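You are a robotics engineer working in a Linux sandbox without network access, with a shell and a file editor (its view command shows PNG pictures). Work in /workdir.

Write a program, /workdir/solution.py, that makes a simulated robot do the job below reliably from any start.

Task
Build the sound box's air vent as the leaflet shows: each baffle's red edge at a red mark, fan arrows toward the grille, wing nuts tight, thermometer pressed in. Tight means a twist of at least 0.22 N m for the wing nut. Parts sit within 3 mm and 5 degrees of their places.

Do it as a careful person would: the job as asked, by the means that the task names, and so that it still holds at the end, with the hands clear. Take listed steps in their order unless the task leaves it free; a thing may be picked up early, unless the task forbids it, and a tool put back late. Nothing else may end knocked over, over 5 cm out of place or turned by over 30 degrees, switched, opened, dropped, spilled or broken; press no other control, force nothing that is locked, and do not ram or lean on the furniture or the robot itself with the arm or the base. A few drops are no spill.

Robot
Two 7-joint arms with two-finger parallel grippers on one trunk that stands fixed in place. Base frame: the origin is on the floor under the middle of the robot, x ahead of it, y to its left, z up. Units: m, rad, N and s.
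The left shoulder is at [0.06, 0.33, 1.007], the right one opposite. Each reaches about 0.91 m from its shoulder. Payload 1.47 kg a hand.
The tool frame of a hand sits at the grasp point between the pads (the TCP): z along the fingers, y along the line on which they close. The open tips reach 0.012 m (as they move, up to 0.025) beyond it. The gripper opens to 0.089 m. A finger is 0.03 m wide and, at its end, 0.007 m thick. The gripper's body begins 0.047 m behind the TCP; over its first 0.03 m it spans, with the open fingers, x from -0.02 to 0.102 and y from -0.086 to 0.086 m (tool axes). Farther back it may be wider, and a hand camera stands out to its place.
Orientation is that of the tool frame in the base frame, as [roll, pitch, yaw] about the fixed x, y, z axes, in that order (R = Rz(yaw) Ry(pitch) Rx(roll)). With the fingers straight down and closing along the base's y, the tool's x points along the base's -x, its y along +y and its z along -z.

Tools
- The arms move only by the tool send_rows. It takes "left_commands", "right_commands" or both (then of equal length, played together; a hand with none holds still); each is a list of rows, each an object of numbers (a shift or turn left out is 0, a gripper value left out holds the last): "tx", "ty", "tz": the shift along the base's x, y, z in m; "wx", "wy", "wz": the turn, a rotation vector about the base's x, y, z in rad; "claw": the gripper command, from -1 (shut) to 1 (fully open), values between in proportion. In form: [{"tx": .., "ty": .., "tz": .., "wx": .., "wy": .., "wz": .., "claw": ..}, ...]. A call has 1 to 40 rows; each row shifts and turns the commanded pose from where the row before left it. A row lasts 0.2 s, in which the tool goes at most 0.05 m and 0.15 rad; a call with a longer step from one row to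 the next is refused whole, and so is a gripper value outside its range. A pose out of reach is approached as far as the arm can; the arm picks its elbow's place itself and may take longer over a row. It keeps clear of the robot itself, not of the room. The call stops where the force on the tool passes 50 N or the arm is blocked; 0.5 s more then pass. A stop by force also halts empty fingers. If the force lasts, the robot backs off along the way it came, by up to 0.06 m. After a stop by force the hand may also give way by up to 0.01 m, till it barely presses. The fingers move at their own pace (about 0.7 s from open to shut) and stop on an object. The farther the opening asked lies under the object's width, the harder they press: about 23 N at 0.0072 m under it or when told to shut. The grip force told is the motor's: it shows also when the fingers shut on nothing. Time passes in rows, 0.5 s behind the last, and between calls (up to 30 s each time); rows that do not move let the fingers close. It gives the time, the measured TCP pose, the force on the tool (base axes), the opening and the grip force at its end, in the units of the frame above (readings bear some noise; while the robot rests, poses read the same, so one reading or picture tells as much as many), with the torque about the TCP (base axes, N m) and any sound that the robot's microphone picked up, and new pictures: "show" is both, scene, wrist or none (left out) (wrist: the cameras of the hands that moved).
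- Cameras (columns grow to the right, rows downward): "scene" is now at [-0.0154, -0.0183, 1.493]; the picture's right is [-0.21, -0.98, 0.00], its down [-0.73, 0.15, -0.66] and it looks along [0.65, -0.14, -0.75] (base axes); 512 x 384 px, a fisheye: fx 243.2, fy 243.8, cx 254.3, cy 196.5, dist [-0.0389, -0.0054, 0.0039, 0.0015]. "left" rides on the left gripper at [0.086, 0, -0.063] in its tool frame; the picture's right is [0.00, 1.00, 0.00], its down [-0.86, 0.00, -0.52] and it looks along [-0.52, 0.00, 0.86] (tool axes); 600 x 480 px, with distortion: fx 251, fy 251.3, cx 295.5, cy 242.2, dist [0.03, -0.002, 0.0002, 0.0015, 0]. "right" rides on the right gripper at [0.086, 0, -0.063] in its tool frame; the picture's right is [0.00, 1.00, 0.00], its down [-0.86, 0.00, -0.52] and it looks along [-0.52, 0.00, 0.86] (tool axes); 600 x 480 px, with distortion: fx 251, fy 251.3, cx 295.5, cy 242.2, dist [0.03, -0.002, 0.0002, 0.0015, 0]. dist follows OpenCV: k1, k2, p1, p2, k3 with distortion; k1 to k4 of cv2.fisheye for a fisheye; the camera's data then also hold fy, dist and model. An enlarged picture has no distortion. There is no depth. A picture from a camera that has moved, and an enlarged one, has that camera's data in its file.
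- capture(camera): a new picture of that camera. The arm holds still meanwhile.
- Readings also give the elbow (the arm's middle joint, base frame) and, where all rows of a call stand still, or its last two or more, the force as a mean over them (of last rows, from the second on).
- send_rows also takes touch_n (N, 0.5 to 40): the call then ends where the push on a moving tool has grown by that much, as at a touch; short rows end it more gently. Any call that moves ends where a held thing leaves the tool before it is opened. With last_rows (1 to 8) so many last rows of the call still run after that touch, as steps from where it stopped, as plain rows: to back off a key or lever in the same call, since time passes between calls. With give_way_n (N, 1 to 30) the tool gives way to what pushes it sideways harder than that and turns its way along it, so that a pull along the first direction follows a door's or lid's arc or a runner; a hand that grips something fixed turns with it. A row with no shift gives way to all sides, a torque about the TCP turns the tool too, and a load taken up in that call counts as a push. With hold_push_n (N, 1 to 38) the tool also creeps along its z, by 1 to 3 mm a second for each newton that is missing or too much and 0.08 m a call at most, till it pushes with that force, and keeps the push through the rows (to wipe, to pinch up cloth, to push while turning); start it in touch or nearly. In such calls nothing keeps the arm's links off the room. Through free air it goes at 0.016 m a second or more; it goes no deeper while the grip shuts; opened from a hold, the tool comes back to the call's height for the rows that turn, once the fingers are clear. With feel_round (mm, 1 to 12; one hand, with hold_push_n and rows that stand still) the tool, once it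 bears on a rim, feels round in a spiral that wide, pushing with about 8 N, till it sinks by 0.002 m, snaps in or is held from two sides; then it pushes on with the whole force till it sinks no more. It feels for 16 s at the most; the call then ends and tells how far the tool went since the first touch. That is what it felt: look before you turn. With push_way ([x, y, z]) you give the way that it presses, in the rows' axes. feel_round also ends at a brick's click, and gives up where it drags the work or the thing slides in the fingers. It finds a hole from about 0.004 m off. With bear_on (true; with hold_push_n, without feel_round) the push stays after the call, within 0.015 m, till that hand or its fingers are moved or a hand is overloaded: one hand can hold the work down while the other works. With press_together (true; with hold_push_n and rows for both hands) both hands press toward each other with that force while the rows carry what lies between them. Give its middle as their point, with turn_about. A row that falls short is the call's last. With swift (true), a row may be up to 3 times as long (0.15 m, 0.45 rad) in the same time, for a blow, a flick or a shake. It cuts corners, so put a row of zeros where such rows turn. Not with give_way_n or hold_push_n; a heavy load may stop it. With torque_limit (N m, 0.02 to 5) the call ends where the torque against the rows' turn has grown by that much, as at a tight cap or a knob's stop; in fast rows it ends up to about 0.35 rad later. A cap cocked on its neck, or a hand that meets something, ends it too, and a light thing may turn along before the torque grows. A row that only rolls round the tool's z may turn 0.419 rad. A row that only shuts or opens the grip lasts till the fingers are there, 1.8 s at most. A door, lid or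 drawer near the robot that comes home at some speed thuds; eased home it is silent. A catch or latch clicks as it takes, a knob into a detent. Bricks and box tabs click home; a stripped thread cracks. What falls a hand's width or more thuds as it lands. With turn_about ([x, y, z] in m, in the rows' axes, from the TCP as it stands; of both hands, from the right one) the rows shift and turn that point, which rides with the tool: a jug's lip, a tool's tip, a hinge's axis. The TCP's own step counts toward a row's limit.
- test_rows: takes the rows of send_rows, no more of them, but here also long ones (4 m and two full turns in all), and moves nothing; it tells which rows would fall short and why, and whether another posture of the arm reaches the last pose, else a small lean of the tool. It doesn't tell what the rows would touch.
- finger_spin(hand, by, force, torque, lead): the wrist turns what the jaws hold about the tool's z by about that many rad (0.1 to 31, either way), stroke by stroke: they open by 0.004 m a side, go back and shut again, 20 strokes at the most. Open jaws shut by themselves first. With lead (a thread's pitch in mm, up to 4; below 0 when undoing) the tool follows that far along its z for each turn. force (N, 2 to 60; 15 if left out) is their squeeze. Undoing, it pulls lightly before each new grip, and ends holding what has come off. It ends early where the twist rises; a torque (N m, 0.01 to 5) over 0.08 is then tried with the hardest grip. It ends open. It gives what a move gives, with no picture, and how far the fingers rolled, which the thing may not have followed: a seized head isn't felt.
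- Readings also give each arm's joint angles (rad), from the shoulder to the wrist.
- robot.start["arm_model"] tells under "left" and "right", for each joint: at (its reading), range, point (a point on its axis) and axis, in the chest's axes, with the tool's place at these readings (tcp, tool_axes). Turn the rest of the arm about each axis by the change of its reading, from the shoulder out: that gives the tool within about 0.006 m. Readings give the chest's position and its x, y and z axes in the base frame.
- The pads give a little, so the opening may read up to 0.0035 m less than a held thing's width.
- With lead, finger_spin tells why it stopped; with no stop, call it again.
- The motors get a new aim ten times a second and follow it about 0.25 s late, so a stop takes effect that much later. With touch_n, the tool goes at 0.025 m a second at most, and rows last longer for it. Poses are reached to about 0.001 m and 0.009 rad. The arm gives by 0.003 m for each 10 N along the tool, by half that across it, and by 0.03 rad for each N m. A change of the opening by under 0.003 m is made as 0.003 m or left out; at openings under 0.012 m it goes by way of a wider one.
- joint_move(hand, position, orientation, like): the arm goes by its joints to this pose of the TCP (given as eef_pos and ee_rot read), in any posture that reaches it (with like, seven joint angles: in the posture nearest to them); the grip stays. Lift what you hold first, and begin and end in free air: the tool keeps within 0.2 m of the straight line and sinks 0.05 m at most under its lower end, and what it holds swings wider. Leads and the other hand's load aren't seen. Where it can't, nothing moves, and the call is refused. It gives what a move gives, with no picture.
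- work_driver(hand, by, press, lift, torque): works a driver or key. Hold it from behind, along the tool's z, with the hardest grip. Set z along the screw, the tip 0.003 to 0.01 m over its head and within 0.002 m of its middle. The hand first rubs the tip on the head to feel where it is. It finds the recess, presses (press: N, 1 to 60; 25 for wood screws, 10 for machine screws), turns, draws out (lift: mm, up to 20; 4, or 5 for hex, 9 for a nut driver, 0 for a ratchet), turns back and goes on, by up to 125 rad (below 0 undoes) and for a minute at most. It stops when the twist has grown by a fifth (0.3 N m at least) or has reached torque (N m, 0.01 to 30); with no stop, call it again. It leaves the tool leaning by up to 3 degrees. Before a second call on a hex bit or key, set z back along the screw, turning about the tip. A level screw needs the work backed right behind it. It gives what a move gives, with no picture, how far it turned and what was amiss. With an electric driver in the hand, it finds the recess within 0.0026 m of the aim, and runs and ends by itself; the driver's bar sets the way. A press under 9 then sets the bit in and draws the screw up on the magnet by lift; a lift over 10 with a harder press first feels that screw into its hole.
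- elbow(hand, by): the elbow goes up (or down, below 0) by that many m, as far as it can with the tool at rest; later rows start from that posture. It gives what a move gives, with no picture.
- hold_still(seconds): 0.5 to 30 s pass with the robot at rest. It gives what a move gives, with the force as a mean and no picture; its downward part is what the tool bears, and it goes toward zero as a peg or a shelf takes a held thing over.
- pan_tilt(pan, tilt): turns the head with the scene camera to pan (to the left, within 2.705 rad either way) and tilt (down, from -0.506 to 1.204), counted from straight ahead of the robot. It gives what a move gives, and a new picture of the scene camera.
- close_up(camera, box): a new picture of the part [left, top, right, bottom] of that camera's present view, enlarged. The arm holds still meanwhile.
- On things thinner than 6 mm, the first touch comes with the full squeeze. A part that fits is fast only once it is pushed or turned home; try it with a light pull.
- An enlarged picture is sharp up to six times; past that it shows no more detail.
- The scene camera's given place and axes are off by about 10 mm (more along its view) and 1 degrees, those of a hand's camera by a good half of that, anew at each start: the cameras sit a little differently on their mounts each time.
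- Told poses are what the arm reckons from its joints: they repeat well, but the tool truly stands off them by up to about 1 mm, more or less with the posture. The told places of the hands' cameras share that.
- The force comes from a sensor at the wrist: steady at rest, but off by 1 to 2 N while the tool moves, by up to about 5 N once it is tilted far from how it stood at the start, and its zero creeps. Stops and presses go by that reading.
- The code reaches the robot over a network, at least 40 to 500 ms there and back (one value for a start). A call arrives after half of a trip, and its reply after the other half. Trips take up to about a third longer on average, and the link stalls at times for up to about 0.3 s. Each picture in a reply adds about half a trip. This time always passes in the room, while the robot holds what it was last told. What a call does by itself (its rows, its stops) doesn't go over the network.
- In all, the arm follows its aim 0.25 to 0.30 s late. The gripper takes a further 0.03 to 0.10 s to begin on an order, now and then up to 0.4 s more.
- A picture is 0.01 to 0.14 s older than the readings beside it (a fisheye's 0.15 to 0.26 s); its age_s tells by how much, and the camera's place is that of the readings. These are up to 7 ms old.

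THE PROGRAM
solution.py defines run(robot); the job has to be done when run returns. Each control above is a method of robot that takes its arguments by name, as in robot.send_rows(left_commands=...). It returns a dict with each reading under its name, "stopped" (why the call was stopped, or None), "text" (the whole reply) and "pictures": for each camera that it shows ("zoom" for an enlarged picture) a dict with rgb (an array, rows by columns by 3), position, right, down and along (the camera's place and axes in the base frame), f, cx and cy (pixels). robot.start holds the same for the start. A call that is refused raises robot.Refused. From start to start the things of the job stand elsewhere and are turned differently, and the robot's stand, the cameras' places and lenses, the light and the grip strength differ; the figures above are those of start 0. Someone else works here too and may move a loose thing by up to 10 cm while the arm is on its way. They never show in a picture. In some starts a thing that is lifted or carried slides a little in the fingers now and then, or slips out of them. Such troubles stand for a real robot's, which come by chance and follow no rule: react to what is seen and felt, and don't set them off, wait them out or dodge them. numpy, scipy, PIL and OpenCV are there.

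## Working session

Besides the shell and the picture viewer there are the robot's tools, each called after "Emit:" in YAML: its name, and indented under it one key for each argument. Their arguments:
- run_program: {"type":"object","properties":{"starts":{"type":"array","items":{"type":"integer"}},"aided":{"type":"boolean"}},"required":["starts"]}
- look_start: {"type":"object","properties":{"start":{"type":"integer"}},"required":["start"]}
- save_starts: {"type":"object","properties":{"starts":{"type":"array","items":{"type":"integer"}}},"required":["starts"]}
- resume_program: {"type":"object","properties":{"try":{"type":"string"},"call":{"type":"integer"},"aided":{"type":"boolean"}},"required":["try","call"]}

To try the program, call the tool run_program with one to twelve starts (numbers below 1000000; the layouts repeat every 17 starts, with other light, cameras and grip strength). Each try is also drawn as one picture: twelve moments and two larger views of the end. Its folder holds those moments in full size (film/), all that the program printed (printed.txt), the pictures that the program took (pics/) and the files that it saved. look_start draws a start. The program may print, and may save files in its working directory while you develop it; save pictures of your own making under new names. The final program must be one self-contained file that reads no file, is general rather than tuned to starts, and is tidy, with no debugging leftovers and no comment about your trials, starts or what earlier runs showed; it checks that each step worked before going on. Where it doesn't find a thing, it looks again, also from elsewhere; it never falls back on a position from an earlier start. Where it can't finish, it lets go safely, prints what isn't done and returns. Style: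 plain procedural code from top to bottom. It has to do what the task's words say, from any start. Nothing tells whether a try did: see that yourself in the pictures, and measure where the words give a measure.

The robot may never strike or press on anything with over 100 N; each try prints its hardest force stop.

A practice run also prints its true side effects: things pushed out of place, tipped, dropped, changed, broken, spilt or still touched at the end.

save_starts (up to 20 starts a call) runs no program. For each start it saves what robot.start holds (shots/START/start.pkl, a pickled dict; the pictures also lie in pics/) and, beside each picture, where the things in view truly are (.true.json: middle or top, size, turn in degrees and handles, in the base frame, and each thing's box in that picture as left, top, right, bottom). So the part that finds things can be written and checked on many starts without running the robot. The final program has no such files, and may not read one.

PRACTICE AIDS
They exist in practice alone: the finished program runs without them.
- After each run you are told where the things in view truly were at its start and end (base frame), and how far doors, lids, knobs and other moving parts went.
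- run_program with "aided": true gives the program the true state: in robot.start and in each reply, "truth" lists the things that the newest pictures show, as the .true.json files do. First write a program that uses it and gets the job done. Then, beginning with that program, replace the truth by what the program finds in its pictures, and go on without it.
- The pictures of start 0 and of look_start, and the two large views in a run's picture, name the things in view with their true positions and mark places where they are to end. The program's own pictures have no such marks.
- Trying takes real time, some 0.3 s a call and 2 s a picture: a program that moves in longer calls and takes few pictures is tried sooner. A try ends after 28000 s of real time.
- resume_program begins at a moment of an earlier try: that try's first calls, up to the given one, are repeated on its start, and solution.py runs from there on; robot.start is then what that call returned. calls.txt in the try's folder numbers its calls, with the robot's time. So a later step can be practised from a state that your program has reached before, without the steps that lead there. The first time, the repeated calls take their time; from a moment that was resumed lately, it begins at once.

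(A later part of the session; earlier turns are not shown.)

```bash
cd /workdir; cat dev/p2_shapes.py dev/p3_see.py dev/p4_edges.py
```

```text
# ---------------------------------------------------------------- the things' shapes, in mm

SLOTS = {"filter": -136, "fan": 108, "grille": 149}
RED_MARKS = ((-88, 1), (8, 1), (-40, -1), (56, -1))    # place along the duct and wall, in the leaflet's order
STUDS = (-187, 187)
THERMOMETER_HOLE = 80
PLATES = {"baffle": (18, 47), "filter": (14, 47), "grille": (6, 47), "fan": (25, 46)}    # thickness, half side
SHAPES = {}


def kind(name):
    return name.rstrip(" 0123456789")


def shape(name):
    """Solids, upright rods, edges (point, tangent, two normals) and patches (point, normal, area, colour)."""
    if kind(name) not in SHAPES:
        parts = {"solids": [], "screens": [], "rods": [], "edges": [], "patches": []}
        draw(kind(name), parts)
        made = {"solids": np.array(parts["solids"], float) * MM,
                "screens": np.array(parts["screens"], float).reshape(-1, 2, 3) * MM,
                "rods": np.array(parts["rods"], float).reshape(-1, 3) * MM,
                "edges": np.array(parts["edges"], float) * ([MM] * 3 + [1] * 9),
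                "patches": np.array(parts["patches"], float) * ([MM] * 3 + [1] * 3 + [MM * MM, 1])}
        made["hull"] = np.concatenate([box_outline(low, high) for low, high in made["solids"]])
        made["middle"] = (made["hull"].min(0) + made["hull"].max(0)) / 2
        made["radius"] = np.linalg.norm(made["hull"] - made["middle"], axis=1).max()
        SHAPES[kind(name)] = made
    return SHAPES[kind(name)]


def box_outline(low, high):
    return np.array(list(itertools.product(*[np.linspace(a, b, int((b - a) / 0.04) + 2) for a, b in zip(low, high)])))


def spread(low, high, pitch):
    count = max(1, int(round((high - low) / pitch)))
    return low + (np.arange(count) + 0.5) * (high - low) / count


def add_line(parts, a, b, normal, other=None, pitch=4.0, trim=0.5):
    a, b = np.array(a, float), np.array(b, float)
    for s in spread(trim, np.linalg.norm(b - a) - trim, pitch):
        parts["edges"].append(np.r_[a + s * unit(b - a), unit(b - a), normal, normal if other is None else other])


def add_ring(parts, x, z, radius, facing, rim, count=16):
    for a in spread(0, 2 * np.pi, 2 * np.pi / count):
        out, face = np.array([np.cos(a), np.sin(a), 0]), facing * UP
        parts["edges"].append(np.r_[[x, 0, z] + radius * out, np.cross(UP, out), face, out if rim else face])


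def add_patch(parts, low, high, normal, colour, pitch=8.0):
    grid = list(itertools.product(*[spread(min(a, b), max(a, b), pitch) for a, b in zip(low, high)]))
    area = np.prod([abs(b - a) for a, b in zip(low, high) if a != b]) / len(grid)
    parts["patches"] += [np.r_[p, normal, area, list(COLOURS).index(colour)] for p in grid]


def add_box(parts, low, high, colour=None, trim=3.0, pitch=4.0, solid=True):
    """A box that hides what is behind it; with a colour, its faces count too."""
    ends, axes = np.array([low, high], float), np.eye(3)
    parts["screens"].append(ends)
    if solid:
        parts["solids"].append(ends)
    for i, j, k in ((0, 1, 2), (1, 2, 0), (2, 0, 1)):
        length = ends[1, k] - ends[0, k]
        for s, t in itertools.product((0, 1), (0, 1)):
            a = ends[0].copy()
            a[i], a[j] = ends[s, i], ends[t, j]
            if length > 3 * trim:
                add_line(parts, a, a + length * axes[k], (2 * s - 1) * axes[i], (2 * t - 1) * axes[j], pitch, trim)
        for s in (0, 1) if colour else ():
            face = ends.copy()
            face[:, k] = ends[s, k]
            add_patch(parts, face[0], face[1], (2 * s - 1) * axes[k], colour, 2.5 * pitch)


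def add_plate(parts, thick, half, colour, corner=3.0):
    """The rim of a square plate with round corners; x is its normal."""
    t, (X, Y, Z) = thick / 2, np.eye(3)
    parts["screens"] += [[[-t, -a, -b], [t, a, b]] for a, b in ((half, half - corner), (half - corner, half))]
    for out, along in ((Y, Z), (Z, -Y), (-Y, -Z), (-Z, Y)):
        a, b = half * (out - along), half * (out + along)
        add_patch(parts, a - t * X, b + t * X, out, colour, 4.0 + thick / 8)
        for s in (1, -1):
            add_line(parts, a + s * t * X, b + s * t * X, out, s * X, 3.0, corner + 1)
        for angle in spread(0, np.pi / 2, np.pi / 8):
            n = [np.cos(angle + d) * out + np.sin(angle + d) * along for d in (0, -np.pi / 16, np.pi / 16)]
            p = (half - corner) * (out + along) + corner * n[0]
            add_line(parts, p - t * X, p + t * X, 0.5 * n[1], 0.5 * n[2], (thick - 2) / 5, 1.0)


def add_frame(parts, x, half, window, colour, filling):
    """Both faces of a square frame."""
    X = np.eye(3)[0]
    for s, e in itertools.product((1, -1), (1, -1)):
        add_patch(parts, [s * x, -half, e * window], [s * x, half, e * half], s * X, colour)
        add_patch(parts, [s * x, e * window, -window], [s * x, e * half, window], s * X, colour)
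        if filling:
            add_patch(parts, [s * x, 0, -window], [s * x, e * window, window], s * X, filling, 12.0)
            add_line(parts, [s * x, -window, e * window], [s * x, window, e * window], s * X)
            add_line(parts, [s * x, e * window, -window], [s * x, e * window, window], s * X)


def add_rod(parts, low, high, radius, colour):
    parts["rods"].append([low, high, radius])
    parts["solids"].append([[-radius, -radius, low], [radius, radius, high]])
    for a, z in itertools.product(spread(0, 2 * np.pi, np.pi / 6), spread(low, high, 5.0)) if colour else ():
        out = np.array([np.cos(a), np.sin(a), 0])
        area = radius * np.pi / 6 * (high - low) / len(spread(low, high, 5.0))
        parts["patches"].append(np.r_[radius * out + z * UP, out, area, list(COLOURS).index(colour)])


def draw(what, parts):
    """The duct's x points to its outlet and its y to its near wall; a baffle's y to its red edge."""
    X, Y, Z = np.eye(3)
    if what == "duct":
        parts["solids"].append([[-197, -57, 0], [197, 57, 9]])
        for s in (1, -1):
            wall, bar = sorted((48 * s, 57 * s)), sorted((177 * s, 197 * s))
            blocks = [[[-197, wall[0], 0], [197, wall[1], 105]], [[bar[0], -48, 93], [bar[1], 48, 105]]]
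            parts["screens"] += blocks
            parts["solids"] += blocks + [[[187 * s - 3, -3, 105], [187 * s + 3, 3, 120]],
                                         [[-150, 45 * s - 3, 9], [159, 45 * s + 3, 103]]]
            add_line(parts, [-197, 57 * s, 105], [197, 57 * s, 105], Z, pitch=6)
            add_line(parts, [-177, 48 * s, 105], [177, 48 * s, 105], Z, pitch=8)
            add_line(parts, [197 * s, -57, 105], [197 * s, 57, 105], Z)
            add_line(parts, [177 * s, -48, 105], [177 * s, 48, 105], Z, pitch=6)
            for e in (1, -1):
                add_line(parts, [197 * e, 57 * s, 0], [197 * e, 57 * s, 105], 0.5 * e * X, 0.5 * s * Y, 6, 3)
            add_patch(parts, [-197, 57 * s, 0], [197, 57 * s, 105], s * Y, "wood", 18)
            add_patch(parts, [-197, 48 * s, 105], [197, 57 * s, 105], Z, "wood", 16)
            add_patch(parts, [177 * s, -48, 105], [197 * s, 48, 105], Z, "wood", 16)
        for x, s in RED_MARKS:
            add_patch(parts, [x - 10, 48 * s, 105], [x + 10, 57 * s, 105], Z, "red", 5)
            for e in (10, -10):
                add_line(parts, [x + e, 48 * s, 105], [x + e, 57 * s, 105], Z, pitch=1.2, trim=1)
    elif what in ("lid", "closed duct"):
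        top = 9 if what == "lid" else 114
        add_box(parts, [-35, -9, top], [35, 9, top + 24], trim=99)
        add_box(parts, [-197, -57, 0], [197, 57, top], trim=999)
        add_patch(parts, [-197, -57, top], [197, 57, top], Z, "wood", 12)
        add_ring(parts, THERMOMETER_HOLE, top, 5.15, 1, False, 24)
        for s in (1, -1):
            add_line(parts, [-197, 57 * s, top], [197, 57 * s, top], Z, pitch=5, trim=3)
            add_line(parts, [197 * s, -57, top], [197 * s, 57, top], Z, trim=3)
            if what == "lid":
                add_ring(parts, 187 * s, top, 3.65, 1, False)
            else:
                add_patch(parts, [-197, 57 * s, 0], [197, 57 * s, top], s * Y, "wood", 18)
    elif what == "stud":
        add_rod(parts, -5.5, -1, 3.0, "steel")
        add_ring(parts, 0, 0, 2.0, 1, False, 24)
    elif what == "baffle":
        parts["solids"] += [[[-3, -47, -47], [3, 47, 47]], [[-9, -39.5, -43], [9, 5.5, 43]]]
        add_plate(parts, 6, 47, "wood")
        parts["patches"] = [np.r_[p[:7], list(COLOURS).index("red")] if abs(p[2]) > 46.9 and 8.5 < p[1] < 43.8 else p
                            for p in parts["patches"]]
        parts["screens"].append([[-9, -39.5, -43], [9, 5.5, 43]])
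        for s, e in itertools.product((1, -1), (1, -1)):
            add_patch(parts, [9 * s, -39.5, 0], [9 * s, 5.5, 43 * e], s * X, "black", 11)
            add_patch(parts, [3 * s, -39.5, 43 * e], [9 * s, 5.5, 43 * e], e * Z, "black")
            add_patch(parts, [3 * s, 8.5, 38 * e], [3 * s, 43.8, 47 * e], s * X, "red")
            add_line(parts, [3 * s, 8.5, 38 * e], [3 * s, 38.5, 38 * e], s * X)
            y = 26.15 + 17.65 * s
            add_line(parts, [-3, y, 47 * e], [3, y, 47 * e], e * Z, pitch=0.8, trim=1)
    elif what in ("filter", "grille"):
        t = PLATES[what][0] / 2
        colour, filling = ("white", "blue") if what == "filter" else ("green", None)
        parts["solids"].append([[-t, -47, -47], [t, 47, 47]])
        add_plate(parts, 2 * t, 47, colour)
        add_frame(parts, t, 47, 38, colour, filling)
    elif what == "fan":
        parts["solids"].append([[-12.5, -46, -46], [12.5, 46, 46]])
        add_plate(parts, 25, 46, "black", 4.0)
        add_frame(parts, 12.5, 46, 30, "black", None)
    elif what == "wing nut":
        add_rod(parts, 0, 10, 6.0, None)
        parts["solids"] = [[[-7, -7, 0], [7, 7, 10]], [[-19, -1.5, 6], [19, 1.5, 19]]]
        add_ring(parts, 0, 10, 6.0, 1, False, 24)
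        add_ring(parts, 0, 10, 3.25, 1, False)
        for a in spread(0, 2 * np.pi, np.pi / 6):
            x, y = 4.6 * np.cos(a), 4.6 * np.sin(a)
            add_patch(parts, [x - 1.3, y - 1.3, 10], [x + 1.3, y + 1.3, 10], Z, "steel")
        for s, e in itertools.product((1, -1), (1.5, -1.5)):
            add_line(parts, [6.5 * s, e, 11.5], [11.5 * s, e, 18.3], unit([-s, 0, 0.75]), pitch=1.5)
            add_line(parts, [12 * s, e, 19], [17.5 * s, e, 18.7], Z, pitch=0.7)
            add_patch(parts, [11 * s, 0, 19], [18 * s, e, 19], Z, "steel", 2.0)
    elif what == "thermometer":
        add_rod(parts, -6, 6, 21.0, "steel")
        add_rod(parts, -10, -6, 9.5, "black")
        add_rod(parts, -14, -10, 5.3, "black")
        add_rod(parts, -69, -18, 1.75, "steel")
        add_ring(parts, 0, 5.6, 20.8, 1, True, 40)
        add_ring(parts, 0, -5.6, 20.8, -1, True, 40)
        add_ring(parts, 0, -10, 9.4, -1, True, 16)
        add_ring(parts, 0, -18, 3.4, -1, True, 12)
        parts["screens"] += [[[-a, -b, -5], [a, b, 5]] for a, b in ((20, 5), (17.5, 11), (14.6, 14.6), (11, 17.5), (5, 20))]
        for x, y, s in itertools.product(spread(-21, 21, 5), spread(-21, 21, 5), (1, -1)):
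            colour = "black" if s < 0 and np.hypot(x, y) < 9.5 else "steel"
            if np.hypot(x, y) < 20.5:
                add_patch(parts, [x - 2.6, y - 2.6, 6 * s], [x + 2.6, y + 2.6, 6 * s], s * Z, colour)
    elif what == "rack":
        add_box(parts, [-100, -60, 0], [100, 60, 22], "brown", 5)
    elif what == "nut holder":
        add_box(parts, [-90, -30, 0], [90, 30, 60], "brown", 5)
    elif what == "leaflet":
        add_box(parts, [-210, -148, -20], [210, 148, 0], trim=999)
        add_patch(parts, [-210, -148, 0], [210, 148, 0], Z, "white", 16)
        for s in (1, -1):
            add_line(parts, [-210, 148 * s, 0], [210, 148 * s, 0], Z, pitch=12)
            add_line(parts, [210 * s, -148, 0], [210 * s, 148, 0], Z, pitch=12)


# ---------------------------------------------------------------- pictures

def told_pose(picture):
    T = shift(*picture["position"])
    T[:3, :3] = Rotation.from_matrix(np.array([picture["right"], picture["down"], picture["along"]]).T).as_matrix()
    return T


def eye(view):
    return view["carrier"] @ MOUNT[view["camera"]]


def project(view, points):
    local = carry(inverse(eye(view)), points)
    return view["f"] * local[..., :2] / np.maximum(local[..., 2:], 1e-3) + [view["cx"], view["cy"]]


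def arms_now():
    return {hand: (tool(hand), opening(hand), joints(hand)) for hand in HANDS}


def close_view(camera, points):
    """An enlarged picture of the space that the points take up."""
    lens = LENS[camera]
    size, centre = np.array(lens["rgb"].shape[1::-1]), np.array([lens["cx"], lens["cy"]])
    if camera in HANDS:
        spots = project(dict(lens, camera=camera, carrier=tool(camera)), points)
    else:
        rays = unit(carry(inverse(told_pose(lens) @ MOUNT[camera]), points))
        spots = centre + lens["f"] * unit(rays[:, :2]) * np.arccos(rays[:, 2:])
    spots = np.clip(spots, 0, size)
    half = np.minimum(np.maximum(np.ptp(spots, axis=0) / 2, 40), size / 2)
    middle = np.clip((spots.min(0) + spots.max(0)) / 2, half, size - half)
    picture = call("close_up", camera=camera, box=[int(v) for v in np.r_[middle - half, middle + half]])["pictures"]["zoom"]
    return dict(picture, camera=camera, carrier=tool(camera) if camera in HANDS else told_pose(picture), arms=arms_now())


def head_view():
    """The whole work place in one sharp picture, put together from enlarged ones."""
    lens = LENS["scene"] = call("pan_tilt", pan=-0.12, tilt=0.85)["pictures"]["scene"]
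    f, cx, cy = 900.0, 850.0, 400.0
    rgb = np.zeros((1020, 1700, 3), np.uint8)
    for row, column in itertools.product((0, 1), (0, -1, 1)):
        angles = np.array([0.48 * column - 0.25, 0.42 * row - 0.40, 0.48 * column + 0.25, 0.42 * row + 0.08])
        box = lens["f"] * angles + [lens["cx"], lens["cy"]] * 2
        piece = call("close_up", camera="scene", box=[int(v) for v in box])["pictures"]["zoom"]
        k = f / piece["f"]
        onto = np.array([[k, 0, cx - k * piece["cx"]], [0, k, cy - k * piece["cy"]]])
        covered = cv2.warpAffine(np.ones(piece["rgb"].shape[:2], np.float32), onto, rgb.shape[1::-1]) > 0.999
        laid = cv2.warpAffine(piece["rgb"], onto, rgb.shape[1::-1])
        filled = rgb.any(2)
        both = covered & filled
        exposure = np.median((rgb[both] + 0.5) / (laid[both] + 0.5), 0) if both.any() else 1.0
        rgb[covered & ~filled] = np.clip(laid[covered & ~filled] * exposure, 1, 255)
    return {"rgb": rgb, "f": f, "cx": cx, "cy": cy, "camera": "scene", "carrier": told_pose(piece), "arms": arms_now()}


def around(name, margin, T=None):
    """The corners of a thing's bounding box, grown by a margin."""
    hull = shape(name)["hull"]
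    corners = np.array(list(itertools.product(*zip(hull.min(0) - margin, hull.max(0) + margin))))
    return carry(PLACE[name] if T is None else T, corners)


def square(point, half):
    return point + half * np.array([[1, 0, 0], [-1, 0, 0], [0, 1, 0], [0, -1, 0]])


def middle_of(name):
    return carry(PLACE[name], shape(name)["middle"][None])[0]


def aim_camera(hand, target, distance, side=0.0, lean=0.0, toward=0.0):
    """Takes the hand to where its camera looks down on a point, with the camera near one side of the hand."""
    outward = heading(target - shoulder(hand))
    options = list(itertools.product((0, -40, 40, -80, 80), (0, 12, 24, 36, 48), (0, -25, 25, -60, 60), (1, 1.2, 1.5)))
    options.sort(key=lambda o: abs(o[0] - toward) / 4 + abs(o[1] - lean) + abs(o[2]) + 60 * o[3])
    for bearing, slant, roll, scale in options:
        T = (shift(*target) @ turn("z", outward + bearing) @ turn("y", -slant)
             @ pointing_down(side + roll - bearing - 90) @ shift(z=-distance * scale) @ turn("x", -12.0)
             @ inverse(MOUNT[hand]))
        found = posture_for(hand, [T], joints(hand)) if stretch_needed(hand, T) < STRETCH - 0.01 else None
        if found and strain(found[0]) < 1.2 and clearance(*arm_balls(hand, found[0]))[0] > 0.04:
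            try:
                return travel(hand, found[0])
            except Trouble:
                continue
    raise Trouble("the %s hand finds no place to look from" % hand)


# ---------------------------------------------------------------- fitting a shape to the edges in pictures

def behind(boxes, T, points, origin, margin):
    """Which points are hidden from an origin by boxes that stand at T."""
    points, origin = ((points - T[:3, 3]) @ T[:3, :3]).T[:, None], (origin - T[:3, 3]) @ T[:3, :3]
    low, high = ((ends.T[..., None] - points) / (origin[:, None, None] - points + 1e-9)
                 for ends in (boxes[:, 0] - margin, boxes[:, 1] + margin))
    enter, leave = np.minimum(low, high).max(0), np.maximum(low, high).min(0)
    return ((enter < leave) & (leave > 0) & (enter < 1)).any(0)


def finger_boxes(width):
    half, tip = width / 2 / MM, fingertip(width) / MM
    boxes = np.array([[[-15, half, tip - 38], [15, half + 7, tip]], [[-9, half, tip - 38], [9, half + 13, tip - 9]],
                      [[-17, half + 1, -60], [17, half + 28, tip - 34]], [[-30, 0, -110], [30, half + 45, -42]]])
    return np.sort(np.r_[boxes, boxes * [1, -1, 1]], axis=1) * MM


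def behind_arms(view, points, margin):
    origin, hidden = eye(view)[:3, 3], np.zeros(len(points), bool)
    for hand, (pose, width, q) in view["arms"].items():
        hidden |= behind(finger_boxes(width), pose, points, origin, margin)
        if hand != view["camera"]:
            _, centres, radii = forward(hand, q)
            palm, sizes = hand_balls(width)
            centres = np.r_[centres[0], carry(pose, palm[sizes > 0.018])] - origin
            along = np.clip(unit(points - origin) @ centres.T, 0, np.linalg.norm(points - origin, axis=1)[:, None])
            squared = np.sum(centres ** 2, 1) + along ** 2 - 2 * along * (unit(points - origin) @ centres.T)
            hidden |= np.any(squared < (np.r_[radii, sizes[sizes > 0.018]] + margin) ** 2, 1)
    return hidden


def in_sight(name, T, view, points):
    """Which of a thing's points lie in the picture with nothing known in front of them."""
    origin, points = eye(view)[:3, 3], carry(T, points)
    spots = project(view, points)
    seen = np.all((spots > 4) & (spots < np.array(view["rgb"].shape[1::-1]) - 5), 1)
    for other, place in dict(PLACE, **{name: T}).items():
        seen[seen] = ~behind(shape(other)["screens"], place, points[seen], origin, -0.3 * MM)
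    seen[seen] = ~behind_arms(view, points[seen], 0.6 * MM)
    return seen


def outline(name, T, view):
    """The points of a thing's edges that a picture should show, and the edges' normals in the picture."""
    origin = carry(inverse(T), eye(view)[None, :3, 3])[0]
    edges = shape(name)["edges"]
    a, b = (np.sum((origin - edges[:, :3]) * edges[:, k:k + 3], 1) for k in (6, 9))
    sharp = np.linalg.norm(edges[:, 6:9], axis=1) > 0.9
    lines = [edges[(a * b < 0) | (sharp & (a > 0)), :6]]
    for (low, high, radius), side in itertools.product(shape(name)["rods"], (1, -1)):
        if np.hypot(*origin[:2]) > 1.2 * radius:
            angle = np.arctan2(origin[1], origin[0]) + side * np.arccos(radius / np.hypot(*origin[:2]))
            lines.append([[radius * np.cos(angle), radius * np.sin(angle), z, 0, 0, 1] for z in spread(low, high, min(2.5 * MM, (high - low) / 6))])
    lines = np.concatenate(lines)
    lines = lines[in_sight(name, T, view, lines[:, :3])]
    run = unit(project(view, carry(T, lines[:, :3] + 0.1 * MM * lines[:, 3:])) - project(view, carry(T, lines[:, :3])))
    return lines[:, :3], run[:, ::-1] * [1, -1]


def across(view, T, points, normals):
    """Where edge points fall in the picture, counted along the edges' normals."""
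    return np.sum(project(view, carry(T, points)) * normals, -1)


def tolerance(view, T, points):
    """By how many pixels a true edge may miss its place in the shape."""
    return np.hypot(0.5, 0.25 * MM * view["f"] / carry(inverse(eye(view)) @ T, points)[:, 2])


def edge_strength(view, T, points, normals, reach):
    """How clearly the picture shows an edge of the right direction, pixel by pixel to both sides of each point."""
    if "slopes" not in view:
        smooth = cv2.GaussianBlur(np.log(view["rgb"].astype(np.float32) + 20.0), (0, 0), 1.0)
        smooth -= 0.5 * smooth.mean(2, keepdims=True)
        view["slopes"] = [cv2.Sobel(smooth, -1, k, 1 - k, scale=0.125) for k in (1, 0)]
    run = normals[:, None, ::-1] * [1, -1]
    line = project(view, carry(T, points))[:, None] + np.arange(-reach, reach + 1)[:, None] * normals[:, None]
    dx, dy = (np.mean([cv2.remap(slope, (line + k * run).astype(np.float32), None, cv2.INTER_LINEAR)
                       for k in (-2, 0, 2)], 0) for slope in view["slopes"])
    nx, ny = normals.T[:, :, None, None]
    return np.maximum(np.linalg.norm(dx * nx + dy * ny, axis=2) - 1.5 * np.linalg.norm(dx * ny - dy * nx, axis=2), 0)


def peaks_of(strength):
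    """The worth (0 to 1) of each peak of edge strength, and its offset from the middle to a part of a pixel."""
    before, here, after = strength[:, :-2], strength[:, 1:-1], strength[:, 2:]
    worth = ((here > before) & (here >= after)) * here ** 2 / (here ** 2 + 0.008 ** 2 + 0.01 * here)
    part = 0.5 * (after - before) / np.maximum(2 * here - before - after, 1e-9)
    return worth, np.arange(here.shape[1]) - here.shape[1] // 2 + np.clip(part, -0.5, 0.5)


def matches(name, T, view, slack):
    """Edge points, their normals, where the nearest clear edges lie, their worth and their tolerance."""
    points, normals = outline(name, T, view)
    if not len(points):
        return points, normals, np.zeros(0), np.zeros(0), np.zeros(0)
    sigma = tolerance(view, T, points)
    worth, offset = peaks_of(edge_strength(view, T, points, normals, int(2.5 * slack * sigma.max()) + 2))
    best = np.arange(len(points)), np.argmax(worth * np.exp(-0.5 * (offset / (slack * sigma[:, None])) ** 2), 1)
    return points, normals, across(view, T, points, normals) + offset[best], worth[best], sigma


def play(mm, degrees, frame=np.eye(4)):
    """The likely steps by which a pose may be off: shifts along and turns about a frame's axes."""
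    sizes = np.r_[np.broadcast_to(mm, 3) * MM, np.radians(np.broadcast_to(degrees, 3))]
    return (sizes[:, None] * np.kron(np.eye(2), frame[:3, :3].T))[sizes > 0]


def snap(name, T, views, steps):
    """The mix of steps with which most of a thing's edges fall on edges of the pictures."""
    lines = []
    for view in views:
        points, normals = outline(name, T, view)
        if len(points):
            rate = (across(view, nudge(T, 0.01 * steps), points, normals) - across(view, T, points, normals)) / 0.01
            scale = np.linalg.norm(rate, axis=0).mean()
            worth, _ = peaks_of(edge_strength(view, T, points, normals, int(min(4 * scale + 6, 200))))
            lines.append((rate, scale, tolerance(view, T, points).mean(), worth))
    chance = np.random.default_rng(0)
    best = np.zeros((1, len(steps)))
    for scatter in (1.3, 0.5, 0.25, 0.12, 0.06, 0.03):
        mixes = np.r_[best, best[np.arange(1500) % len(best)] + scatter * chance.normal(size=(1500, len(steps)))]
        score = -0.5 * np.sum(mixes ** 2, 1)
        for rate, scale, sigma, worth in lines:
            width = max(sigma, 0.15 * scatter * scale)
            wide = np.max([np.roll(worth, k, 1) * np.exp(-0.5 * (k / width) ** 2)
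                           for k in range(-int(2 * width + 1), int(2 * width + 2))], 0)
            wide[:, [0, -1]] = 0
            index = np.clip(mixes @ rate + worth.shape[1] / 2, 0, worth.shape[1] - 1).astype(int)
            score += wide[np.arange(len(wide)), index].sum(1)
        best = mixes[np.argsort(-score)[:int(4 + 30 * scatter)]]
    return best[0]


def fit(name, T, views, steps):
    """The pose near T at which a thing's edges fit the pictures, and the share of them that do."""
    mix, share = snap(name, T, views, steps), 0.0
    for slack in (3.0, 2.0, 1.5, 1.2):
        pose = nudge(T, mix @ steps)
        normal, pull, hits = np.eye(len(steps)), -mix, []
        for view in views:
            points, normals, found, worth, sigma = matches(name, pose, view, slack)
            here = across(view, pose, points, normals)
            rate = (across(view, nudge(T, mix @ steps + 0.01 * steps), points, normals) - here) / (0.01 * sigma)
            miss = (found - here) / sigma
            weight = 0.3 * worth / (1 + (miss / slack) ** 2) ** 2
            normal, pull = normal + (rate * weight) @ rate.T, pull + rate @ (weight * miss)
            hits += list((worth > 0.25) & (np.abs(miss) < 2.0))
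        mix = mix + np.linalg.solve(normal, pull)
        share = np.sum(hits) / max(len(hits), 20)
    return nudge(T, mix @ steps), share


def anchor(view, name):
    """Corrects a picture's viewpoint a little, so that it shows a thing where that is known to be."""
    seen, share = fit(name, PLACE[name], [view], play((2.5, 2.5, 1.5), (0.15, 0.15, 0.4)))
    view["carrier"] = PLACE[name] @ inverse(seen) @ view["carrier"]
    return share > 0.6


def mount_misses(x, hand, mount, duct, views, found):
    MOUNT[hand], PLACE["duct"] = nudge(mount, x[:6] @ play(5, 0.5)), nudge(duct, x[6:] @ play((20, 20, 0), (0, 0, 2)))
    misses = [(across(view, PLACE["duct"], points, normals) - at) * np.sqrt(worth) / sigma
              for view, (points, normals, at, worth, sigma) in zip(views, found)]
    return np.concatenate(misses + [x])


def fit_mount(hand, views, poses):
    """Finds how a hand's camera sits on it from the duct's poses in its pictures. Tells whether all agree."""
    mount, duct = MOUNT[hand], PLACE["duct"]
    x = np.zeros(9)
    for slack in (1.5, 3.0, 2.0):
        found = [matches("duct", T, view, slack) for T, view in zip(poses, views)]
        x = least_squares(mount_misses, x, args=(hand, mount, duct, views, found), loss="soft_l1").x
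        mount_misses(x, hand, mount, duct, views, found)
        poses = [PLACE["duct"]] * len(views)
    agree = min(fit("duct", PLACE["duct"], [view], play(0.2, 0.03))[1] for view in views) > 0.8
    if not agree:
        MOUNT[hand], PLACE["duct"] = mount, duct
    return agree
```

```bash
cd /workdir; cat dev/p5_colours.py dev/p6_find.py
```

```text
# ---------------------------------------------------------------- finding a shape by its colours

COLOURS = {    # ranges of warmth, tint and light, as logarithms and counted from the table top's
    "table": ((-0.10, 0.10), (-0.06, 0.06), (-0.9, 0.4)),
    "wood": ((0.52, 1.20), (-0.22, -0.05), (-0.5, 1.2)),
    "brown": ((0.48, 0.78), (-0.06, 0.08), (-1.6, -0.05)),
    "red": ((1.00, 2.20), (0.55, 1.40), (-1.6, 0.2)),
    "orange": ((1.15, 2.60), (-0.45, 0.35), (-1.4, 0.4)),
    "green": ((-0.15, 0.45), (-1.30, -0.35), (-1.5, 0.5)),
    "blue": ((-0.80, -0.25), (-0.20, 0.05), (-1.4, 0.3)),
    "white": ((0.24, 0.46), (-0.09, 0.04), (0.0, 1.3)),
    "black": ((0.16, 0.44), (-0.10, 0.14), (-3.5, -0.25)),
    "steel": ((0.11, 0.44), (-0.06, 0.06), (-0.9, 1.4))}
TABLE_COLOUR = {}    # camera -> warmth, tint and light of the table top in its last picture
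TABLE_RIM = []       # the corners of the table top


def colour_maps(view):
    """How well each pixel has each colour, in percent."""
    if "colours" not in view:
        red, green, blue = cv2.split(np.log(cv2.GaussianBlur(view["rgb"].astype(np.float32), (0, 0), 1.0) + 4.0))
        looks = np.dstack([red - blue, red + blue - 2 * green, green])
        if view["camera"] in TABLE_COLOUR:
            table = np.all(np.abs(looks - TABLE_COLOUR[view["camera"]]) < [0.09, 0.06, 1.2], 2)
        else:
            table = (looks[..., 0] < min(-0.08, np.percentile(looks[..., 0], 2) + 0.12)) & (green > 3.7)
        if table.mean() > 0.01 or view["camera"] not in TABLE_COLOUR:
            TABLE_COLOUR[view["camera"]] = np.median(looks[table], 0)
        looks -= TABLE_COLOUR[view["camera"]]
        maps = np.full((len(COLOURS),) + green.shape, 100, np.uint8)
        for layer, ranges in zip(maps, COLOURS.values()):
            for values, (low, high), soft in zip(cv2.split(looks), ranges, (0.08, 0.06, 0.3)):
                layer[:] = layer * np.clip(0.7 + np.minimum(values - low, high - values) / soft, 0, 1)
        black = maps[list(COLOURS).index("black")]
        black[(looks[..., 2] < -1.1) & (looks[..., 0] < 0.44) & (np.abs(looks[..., 1]) < 0.25)] = 100
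        maps[:, [0, -1]] = maps[:, :, [0, -1]] = 40
        view["colours"] = maps
    return view["colours"]


def colour_map(view, colour):
    return colour_maps(view)[list(COLOURS).index(colour)]


def pixel_of(view, points):
    spots = np.clip(project(view, points) + 0.5, 0, np.array(view["rgb"].shape[1::-1]) - 1).astype(int)
    return spots[..., 1], spots[..., 0]


def on_level(view, spots, z):
    """The points at height z that pixels show."""
    rays = np.c_[(spots - [view["cx"], view["cy"]]) / view["f"], np.ones(len(spots))] @ eye(view)[:3, :3].T
    return eye(view)[:3, 3] + rays * ((z - eye(view)[2, 3]) / np.minimum(rays[:, 2], -1e-3))[:, None]


def find_table(view):
    top = cv2.morphologyEx((colour_map(view, "table") > 60).astype(np.uint8), cv2.MORPH_OPEN, np.ones((15, 15)))
    _, labels, stats, _ = cv2.connectedComponentsWithStats(top)
    large = 1 + np.flatnonzero(stats[1:, 4] > 0.1 * stats[1:, 4].max())
    rim = cv2.convexHull(cv2.findNonZero(np.isin(labels, large).astype(np.uint8)))
    TABLE_RIM[:] = on_level(view, cv2.approxPolyDP(rim, 4, True)[:, 0], TABLE)


def inside_table(points):
    """How far points lie inside the table's rim."""
    rim = np.array(TABLE_RIM)
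    inward = unit(np.cross(np.roll(rim, -1, 0) - rim, UP))
    inward *= np.sign(np.sum((rim.mean(0) - rim) * inward, 1))[:, None]
    return (points @ inward.T - np.sum(rim * inward, 1)).min(-1)


def hull_mask(view, points, margin):
    mask = np.zeros(view["rgb"].shape[:2], np.uint8)
    corners = cv2.convexHull(project(view, points).astype(np.int32))
    cv2.fillConvexPoly(mask, corners, 1)
    return np.flatnonzero(cv2.polylines(mask, [corners], True, 1, 2 * margin))


def unclaimed_colours(name, view):
    """The colour maps, made undecided beside the table and where other known things account for them."""
    if "on table" not in view:
        rows, columns = view["rgb"].shape[:2]
        spots = np.stack(np.meshgrid(spread(0, columns, 6), spread(0, rows, 6)), 2)
        points = on_level(view, spots.reshape(-1, 2), TABLE)
        free = ((inside_table(points) > 5 * MM) & ~behind_arms(view, points, 5 * MM)).reshape(spots.shape[:2])
        maps = np.maximum(colour_maps(view), (100 - colour_map(view, "table")) // 4)
        view["on table"] = np.where(cv2.resize(free.astype(np.uint8), (columns, rows)), maps, np.uint8(40))
    maps = view["on table"].copy()
    for other, T in PLACE.items():
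        if other != name and carry(inverse(eye(view)) @ T, shape(other)["hull"])[:, 2].min() > 0.02:
            mask = hull_mask(view, carry(T, shape(other)["hull"]), 12 if other == "leaflet" else 4)
            for colour, layer in enumerate(maps.reshape(len(maps), -1)):
                own = other in ("leaflet", "filter", "grille", "fan") or colour in shape(other)["patches"][:, 7]
                layer[mask] = np.clip(layer[mask], 35, 45 if own else 100)
    return maps


def colour_score(patches, poses, view, maps):
    """For each pose: how much of the picture has the colours that the patches ask for, and what share."""
    seen = (inverse(eye(view)) @ poses).astype(np.float32)
    patches = patches.astype(np.float32)
    x, y, z = (seen[:, k, :3] @ patches[:, :3].T + seen[:, k, 3:] for k in range(3))
    scale = np.float32(view["f"]) / np.maximum(z, 0.01)
    column = np.clip(x * scale + np.float32(view["cx"] + 0.5), 0, maps.shape[2] - 1).astype(np.int32)
    row = np.clip(y * scale + np.float32(view["cy"] + 0.5), 0, maps.shape[1] - 1).astype(np.int32)
    percent = maps.take((patches[:, 7].astype(np.int32) * maps.shape[1] + row) * maps.shape[2] + column)
    origin = inverse(seen)[:, :3, 3]
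    facing = origin @ patches[:, 3:6].T - np.sum(patches[:, :3] * patches[:, 3:6], 1)
    area = np.maximum(facing, 0) / np.linalg.norm(origin, axis=1, keepdims=True) * patches[:, 6]
    of_colour = (patches[:, 7:] == np.unique(patches[:, 7])).astype(np.float32)
    weight = np.sqrt(area @ of_colour + 1e-12)
    score = np.sum((area * (percent / np.float32(100) - 0.5)) @ of_colour / weight, 1)
    return score, 0.5 + score / (weight.sum(1) + 1e-9)


def colour_share(name, T, view):
    """The share of what should be seen of a thing that has the right colour; less where little is in sight."""
    patches, origin = shape(name)["patches"], carry(inverse(T), eye(view)[None, :3, 3])
    patches = patches[np.sum((origin - patches[:, :3]) * patches[:, 3:6], 1) > 0]
    seen = in_sight(name, T, view, patches[:, :3])
    if not seen.any():
        return 0.0
    return colour_score(patches[seen], T[None], view, colour_maps(view))[1][0] * min(1.0, 5 * seen.mean())


def match(name, T, views, steps, starts=0):
    """The pose near T that suits the pictures best in edges and colours, and its merit from 0 to 1."""
    best = T, 0.0
    mixes = np.r_[np.zeros((1, len(steps))), np.random.default_rng(0).normal(size=(starts, len(steps)))]
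    for pose, sizes in zip(nudge(T, mixes @ steps), itertools.cycle([(0.7, 0.5, 0.3, 0.15), (0.3, 0.2)])):
        for size in sizes:
            pose, share = fit(name, pose, views, size * steps)
        merit = share * np.mean([colour_share(name, pose, view) for view in views])
        if merit > best[1] + 0.02:
            best = pose, merit
        if merit > 0.85:
            break
    return best


def joint_score(patches, poses, views, maps):
    return sum(colour_score(patches, poses, view, layers)[0] for view, layers in zip(views, maps))


def colour_fit(patches, T, views, maps, steps):
    chance = np.random.default_rng(0)
    for scatter in np.geomspace(1.0, 0.15, 2 * len(steps) - 1):
        poses = np.r_[T[None], nudge(T, scatter * chance.normal(size=(120, len(steps))) @ steps)]
        T = poses[np.argmax(joint_score(patches, poses, views, maps))]
    return T


def guesses(patches, view, maps, stances):
    """Poses, in the given stances at any heading, that put some patch on a pixel of its colour."""
    chance, poses = np.random.default_rng(0), [np.zeros((0, 4, 4))]
    for colour in np.unique(patches[:, 7]):
        spots = np.argwhere(cv2.erode(maps[int(colour)], np.ones((2, 2))) > 60)[:, ::-1]
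        spots = spots[inside_table(on_level(view, spots, stances[0, 2, 3] + patches[:, 2].mean())) > -0.03]
        if len(spots):
            T = turn("z", chance.uniform(0, 360, 20000)) @ chance.choice(stances, 20000)
            points = carry(T, chance.choice(patches[patches[:, 7] == colour, :3], 20000)[:, None])[:, 0]
            T[:, :3, 3] += on_level(view, chance.choice(spots, 20000), points[:, 2]) - points
            poses.append(T[inside_table(T[:, :3, 3]) > 0])
    return np.concatenate(poses)


def best_by_place(poses, scores, size, each):
    """Poses in the order of their scores, but only so many out of each square of the table."""
    poses = poses[np.argsort(-scores)]
    cell = np.floor(poses[:, :2, 3] / size) @ [1000, 1]
    keep = [np.flatnonzero(cell == k)[:each] for k in np.unique(cell)]
    return poses[np.sort(np.concatenate(keep))] if keep else poses


def search(name, views, stances, tilt=0.0, tries=9):
    """The poses at which pictures may show a thing, each with its merit, the best first."""
    patches, radius = shape(name)["patches"], shape(name)["radius"]
    maps = [unclaimed_colours(name, view) for view in views]
    poses = np.concatenate([guesses(patches, view, layers, stances) for view, layers in zip(views, maps)])
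    few = np.concatenate([np.random.default_rng(0).permutation(patches[patches[:, 7] == colour])[:24]
                          for colour in np.unique(patches[:, 7])])
    for some, keep in ((few, 4000), (patches, 1500)):
        scores = np.concatenate([joint_score(some, batch, views, maps) for batch in np.array_split(poses, 16)])
        poses = best_by_place(poses, scores, 2 * radius, keep // 4)[:keep]
    size, found = np.clip(0.1 * radius / MM, 3, 12), []
    while len(poses) and len(found) < tries:
        T = colour_fit(patches, poses[0], views, maps, play((size, size, tilt / 2), (tilt, tilt, 6 + tilt / 2)))
        found.append(match(name, T, views, play((size, size, 1.5 + tilt / 2), (0.4 + tilt / 2, 0.4 + tilt / 2, 9)) * 0.7))
        if sum(apart(found[-1][0], other, 0.0) < radius for other, _ in found) > 0.4 * tries:
            poses = poses[np.linalg.norm((poses - poses[0])[:, :3, 3], axis=1) > radius]
        else:
            poses = poses[np.linalg.norm(carry(poses - poses[0], radius * np.eye(3)), axis=2).max(1) > 0.3 * radius]
    return sorted(found, key=lambda item: -item[1]) or [(np.eye(4), 0.0)]


def stances_of(name):
    """The ways in which a thing rests on the table or in its holder, apart from place and heading."""
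    if kind(name) in PLATES:
        poses = [shift(z=(PLATES[kind(name)][1] + 3) * MM)]
    elif kind(name) == "wing nut":
        poses = shift(z=[0.06, 0.0, 0.115])
    elif name == "thermometer":
        poses = shift(z=np.array([21.6, 21, 6, 76, 127]) * MM) @ turn("x", [72.7, 91, 180, 0, 0])
    elif name == "leaflet":
        poses = [shift(z=0.1365) @ turn("x", 60.0)]
    else:
        poses = [np.eye(4)]
    return shift(z=TABLE) @ np.array(poses)


def fallen_stances(name):
    """Ways in which a thing may lie after a fall: flat or anyhow, on the table or on something else."""
    chance = np.random.default_rng(0)
    poses = np.tile(turn("y", 90.0 * (kind(name) in PLATES)), (6000, 1, 1))
    poses[1000:, :3, :3] = Rotation.from_quat(chance.normal(size=(5000, 4))).as_matrix()
    lowest = carry(poses, shape(name)["hull"])[..., 2].min(1)
    return shift(z=TABLE - lowest + np.maximum(chance.uniform(-0.06, 0.115, 6000), 0)) @ poses


# ---------------------------------------------------------------- knowing where the things are

BAFFLES = ["baffle %d" % k for k in (1, 2, 3, 4)]
NUTS = ["wing nut 1", "wing nut 2"]
THINGS = ["duct", "leaflet", "lid", "nut holder", "rack 1", "rack 2", *BAFFLES, "filter", "grille", "fan", "thermometer"]


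def note(name, T):
    """Keeps a thing's pose; the parts that are built in go with the duct."""
    PLACE[name] = T
    if name in BUILT:
        BUILT[name] = inverse(PLACE["duct"]) @ T
    if name == "duct":
        PLACE.update({part: T @ local for part, local in BUILT.items() if part in PLACE})


def sample(layer, view, T, half, pitch):
    """A picture's values on a square grid in the x-y plane of a pose, and the grid's x and y."""
    x, y = np.meshgrid(*[spread(-half, half, pitch) * MM] * 2)
    return layer[pixel_of(view, carry(T, np.stack([x, y, 0 * x], 2)))].astype(float), x, y


def fan_is_reversed(T, view, origin):
    """Goes by the label on the face that the arrows point to or, seen from the side, by an arrow's barbs."""
    label = shift(x=12.6 * MM * np.sign(origin[0])) @ turn("y", 90.0)
    if abs(unit(origin)[0]) > 0.4 and in_sight("fan", T, view, label[None, :3, 3])[0]:
        return (sample(colour_map(view, "orange"), view, T @ label, 8, 1.0)[0].mean() > 20) != (origin[0] > 0)
    side = turn("x", 90.0 * np.round(heading([origin[2], -origin[1]]) / 90)) @ shift(z=46 * MM)
    orange, x, y = sample(colour_map(view, "orange"), view, T @ side, 14, 0.5)
    if orange.mean() < 2:
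        return False
    return np.average(x, weights=orange * (y - np.average(y, weights=orange)) ** 2) < np.average(x, weights=orange)


def right_way_round(name, T, views):
    """Tells apart those poses of the fan and of the grille that have the same outline."""
    origins = carry(inverse(T), np.array([eye(view)[:3, 3] for view in views]))
    best = np.argmax(np.abs(unit(origins)[:, 0]))
    view, origin = views[best], origins[best]
    if name == "fan" and fan_is_reversed(T, view, origin):
        return T @ turn("z", 180.0)
    if name == "grille" and len(views) > 1 and abs(unit(origin)[0]) > 0.3:
        light = sample(view["rgb"][..., 1], view, T @ turn("y", 90.0), 30, 1.0)[0]
        if np.abs(np.diff(light, axis=0)).mean() > 1.3 * np.abs(np.diff(light, axis=1)).mean():
            return T @ turn("x", 90.0)
    return T


def follow(name, view):
    """Looks for a thing near its known pose. Gives the merit with which it is there, or 0."""
    T, merit = match(name, PLACE[name], [view], play((5, 5, 0.5), (0.4, 0.4, min(0.4 / shape(name)["radius"], 7))), 7)
    if merit < (0.62 if name in ("duct", "lid") else 0.4):
        return 0.0
    note(name, right_way_round(name, T, [view]))
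    return merit


def take_stock(names, view):
    """Finds things in the head's picture. The second round profits from knowing the others."""
    for least in (0.1, 0.4):
        for name in names:
            known = follow(name, view) if name in PLACE else 0.0
            if known < 0.65:
                last = PLACE.pop(name, None)
                T, merit = search(name, [view], stances_of(name))[0]
                if last is not None:
                    DOUBT.setdefault(name, last[:3, 3])
                if max(known, merit) > least:
                    note(name, last if known > merit - 0.05 else right_way_round(name, T, [view]))


def views_of(spot, half):
    """Pictures of a spot from three sides, by the nearer hand."""
    hand, views = "left" if spot[1] > 0 else "right", []
    park(OTHER[hand])
    for lean, toward in ((36, -80), (0, 0), (36, 80)):
        aim_camera(hand, spot, 0.26, 0.0, lean, toward)
        if opening(hand) < 0.085:
            jaws(hand, 0.089)
        views.append(close_view(hand, square(spot, half)))
    return views


def look_for(name):
    """Finds a part with the hands' cameras: first where it is likely to be, then all over the table."""
    likely = [middle_of(name)] if name in PLACE else []
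    likely += [DOUBT[name] if name in DOUBT else middle_of("nut holder" if "nut holder" in PLACE else "duct")]
    grid = np.array(list(itertools.product((0.42, 0.6, 0.78), np.arange(-0.62, 0.5, 0.18), [0])))
    spots, tried = likely + sorted(grid, key=lambda spot: np.linalg.norm(spot - likely[-1])), []
    PLACE.pop(name, None)
    while spots and len(tried) < 20:
        spot = np.r_[spots.pop(0)[:2], TABLE + 0.05]
        if all(np.linalg.norm(spot - other) > 0.05 for other in tried):
            tried.append(spot)
            views = views_of(spot, 0.1 + shape(name)["radius"])
            found = search(name, views, stances_of(name))
            if found[0][1] < 0.75:
                found += search(name, views, fallen_stances(name), 12.0, 15)
            T, merit = max(found, key=lambda item: item[1])
            if merit > 0.45:
                DOUBT.pop(name, None)
                return note(name, right_way_round(name, T, views))
            if merit > 0.2:
                spots.insert(0, T[:3, 3])
    raise Trouble("the %s is nowhere to be seen" % kind(name))


def make_sure_of(names):
    for name in names:
        if name not in BUILT and (name in DOUBT or name not in PLACE):
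            look_for(name)


def survey():
    """Finds, with the head, the things that are not built in; the wing nuts are too small for that."""
    for hand in HANDS:
        park(hand)
    take_stock([name for name in THINGS if name not in BUILT], head_view())
    if "duct" not in PLACE:
        raise Trouble("the duct is not in sight")


def find_duct(view):
    """The duct's pose as the head's camera shows it before it is calibrated."""
    found = search("duct", [view], shift(z=TABLE + np.array([0.0, -0.015, 0.015])), tries=6)
    found = [match("duct", T, [view], play((7, 7, 30), 2.0, eye(view)), 4) for T, _ in found]
    T, merit = max(found, key=lambda item: item[1])
    if merit < 0.55:
        raise Trouble("the duct is not in sight")
    return T


def calibrate():
    """Measures on the duct how the three cameras sit on their mounts."""
    for hand in HANDS:
        park(hand)
    PLACE.clear()
    view = head_view()
    find_table(view)
    seen = find_duct(view)
    spot = on_level(view, project(view, carry(seen, 0.105 * UP[None])), TABLE + 0.105)[0]
    note("duct", shift(*spot[:2], TABLE) @ turn("z", heading(seen[:, 0])))
    take_stock(["leaflet"], dict(view, carrier=PLACE["duct"] @ inverse(seen) @ view["carrier"]))
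    for hand in HANDS[::-1]:
        target, views = middle_of("duct") + [0, 0.09 * SIDE[hand], 0.045], []
        for side, lean in ((130, 12), (40, 24), (-50, 0), (-140, 36)):
            aim_camera(hand, target, 0.27, side * SIDE[hand], lean)
            views.append(close_view(hand, square(target, 0.13)))
        park(hand)
        poses = [match("duct", PLACE["duct"], [one], play((20, 20, 10), (0.8, 0.8, 1.5)), 40)[0] for one in views]
        if not fit_mount(hand, views, poses):
            raise Trouble("the %s camera's pictures of the duct do not agree" % hand)
    MOUNT["scene"] = inverse(view["carrier"]) @ PLACE["duct"] @ inverse(seen) @ eye(view)
    find_table(view)
    NOW["calibrated"] = True
```

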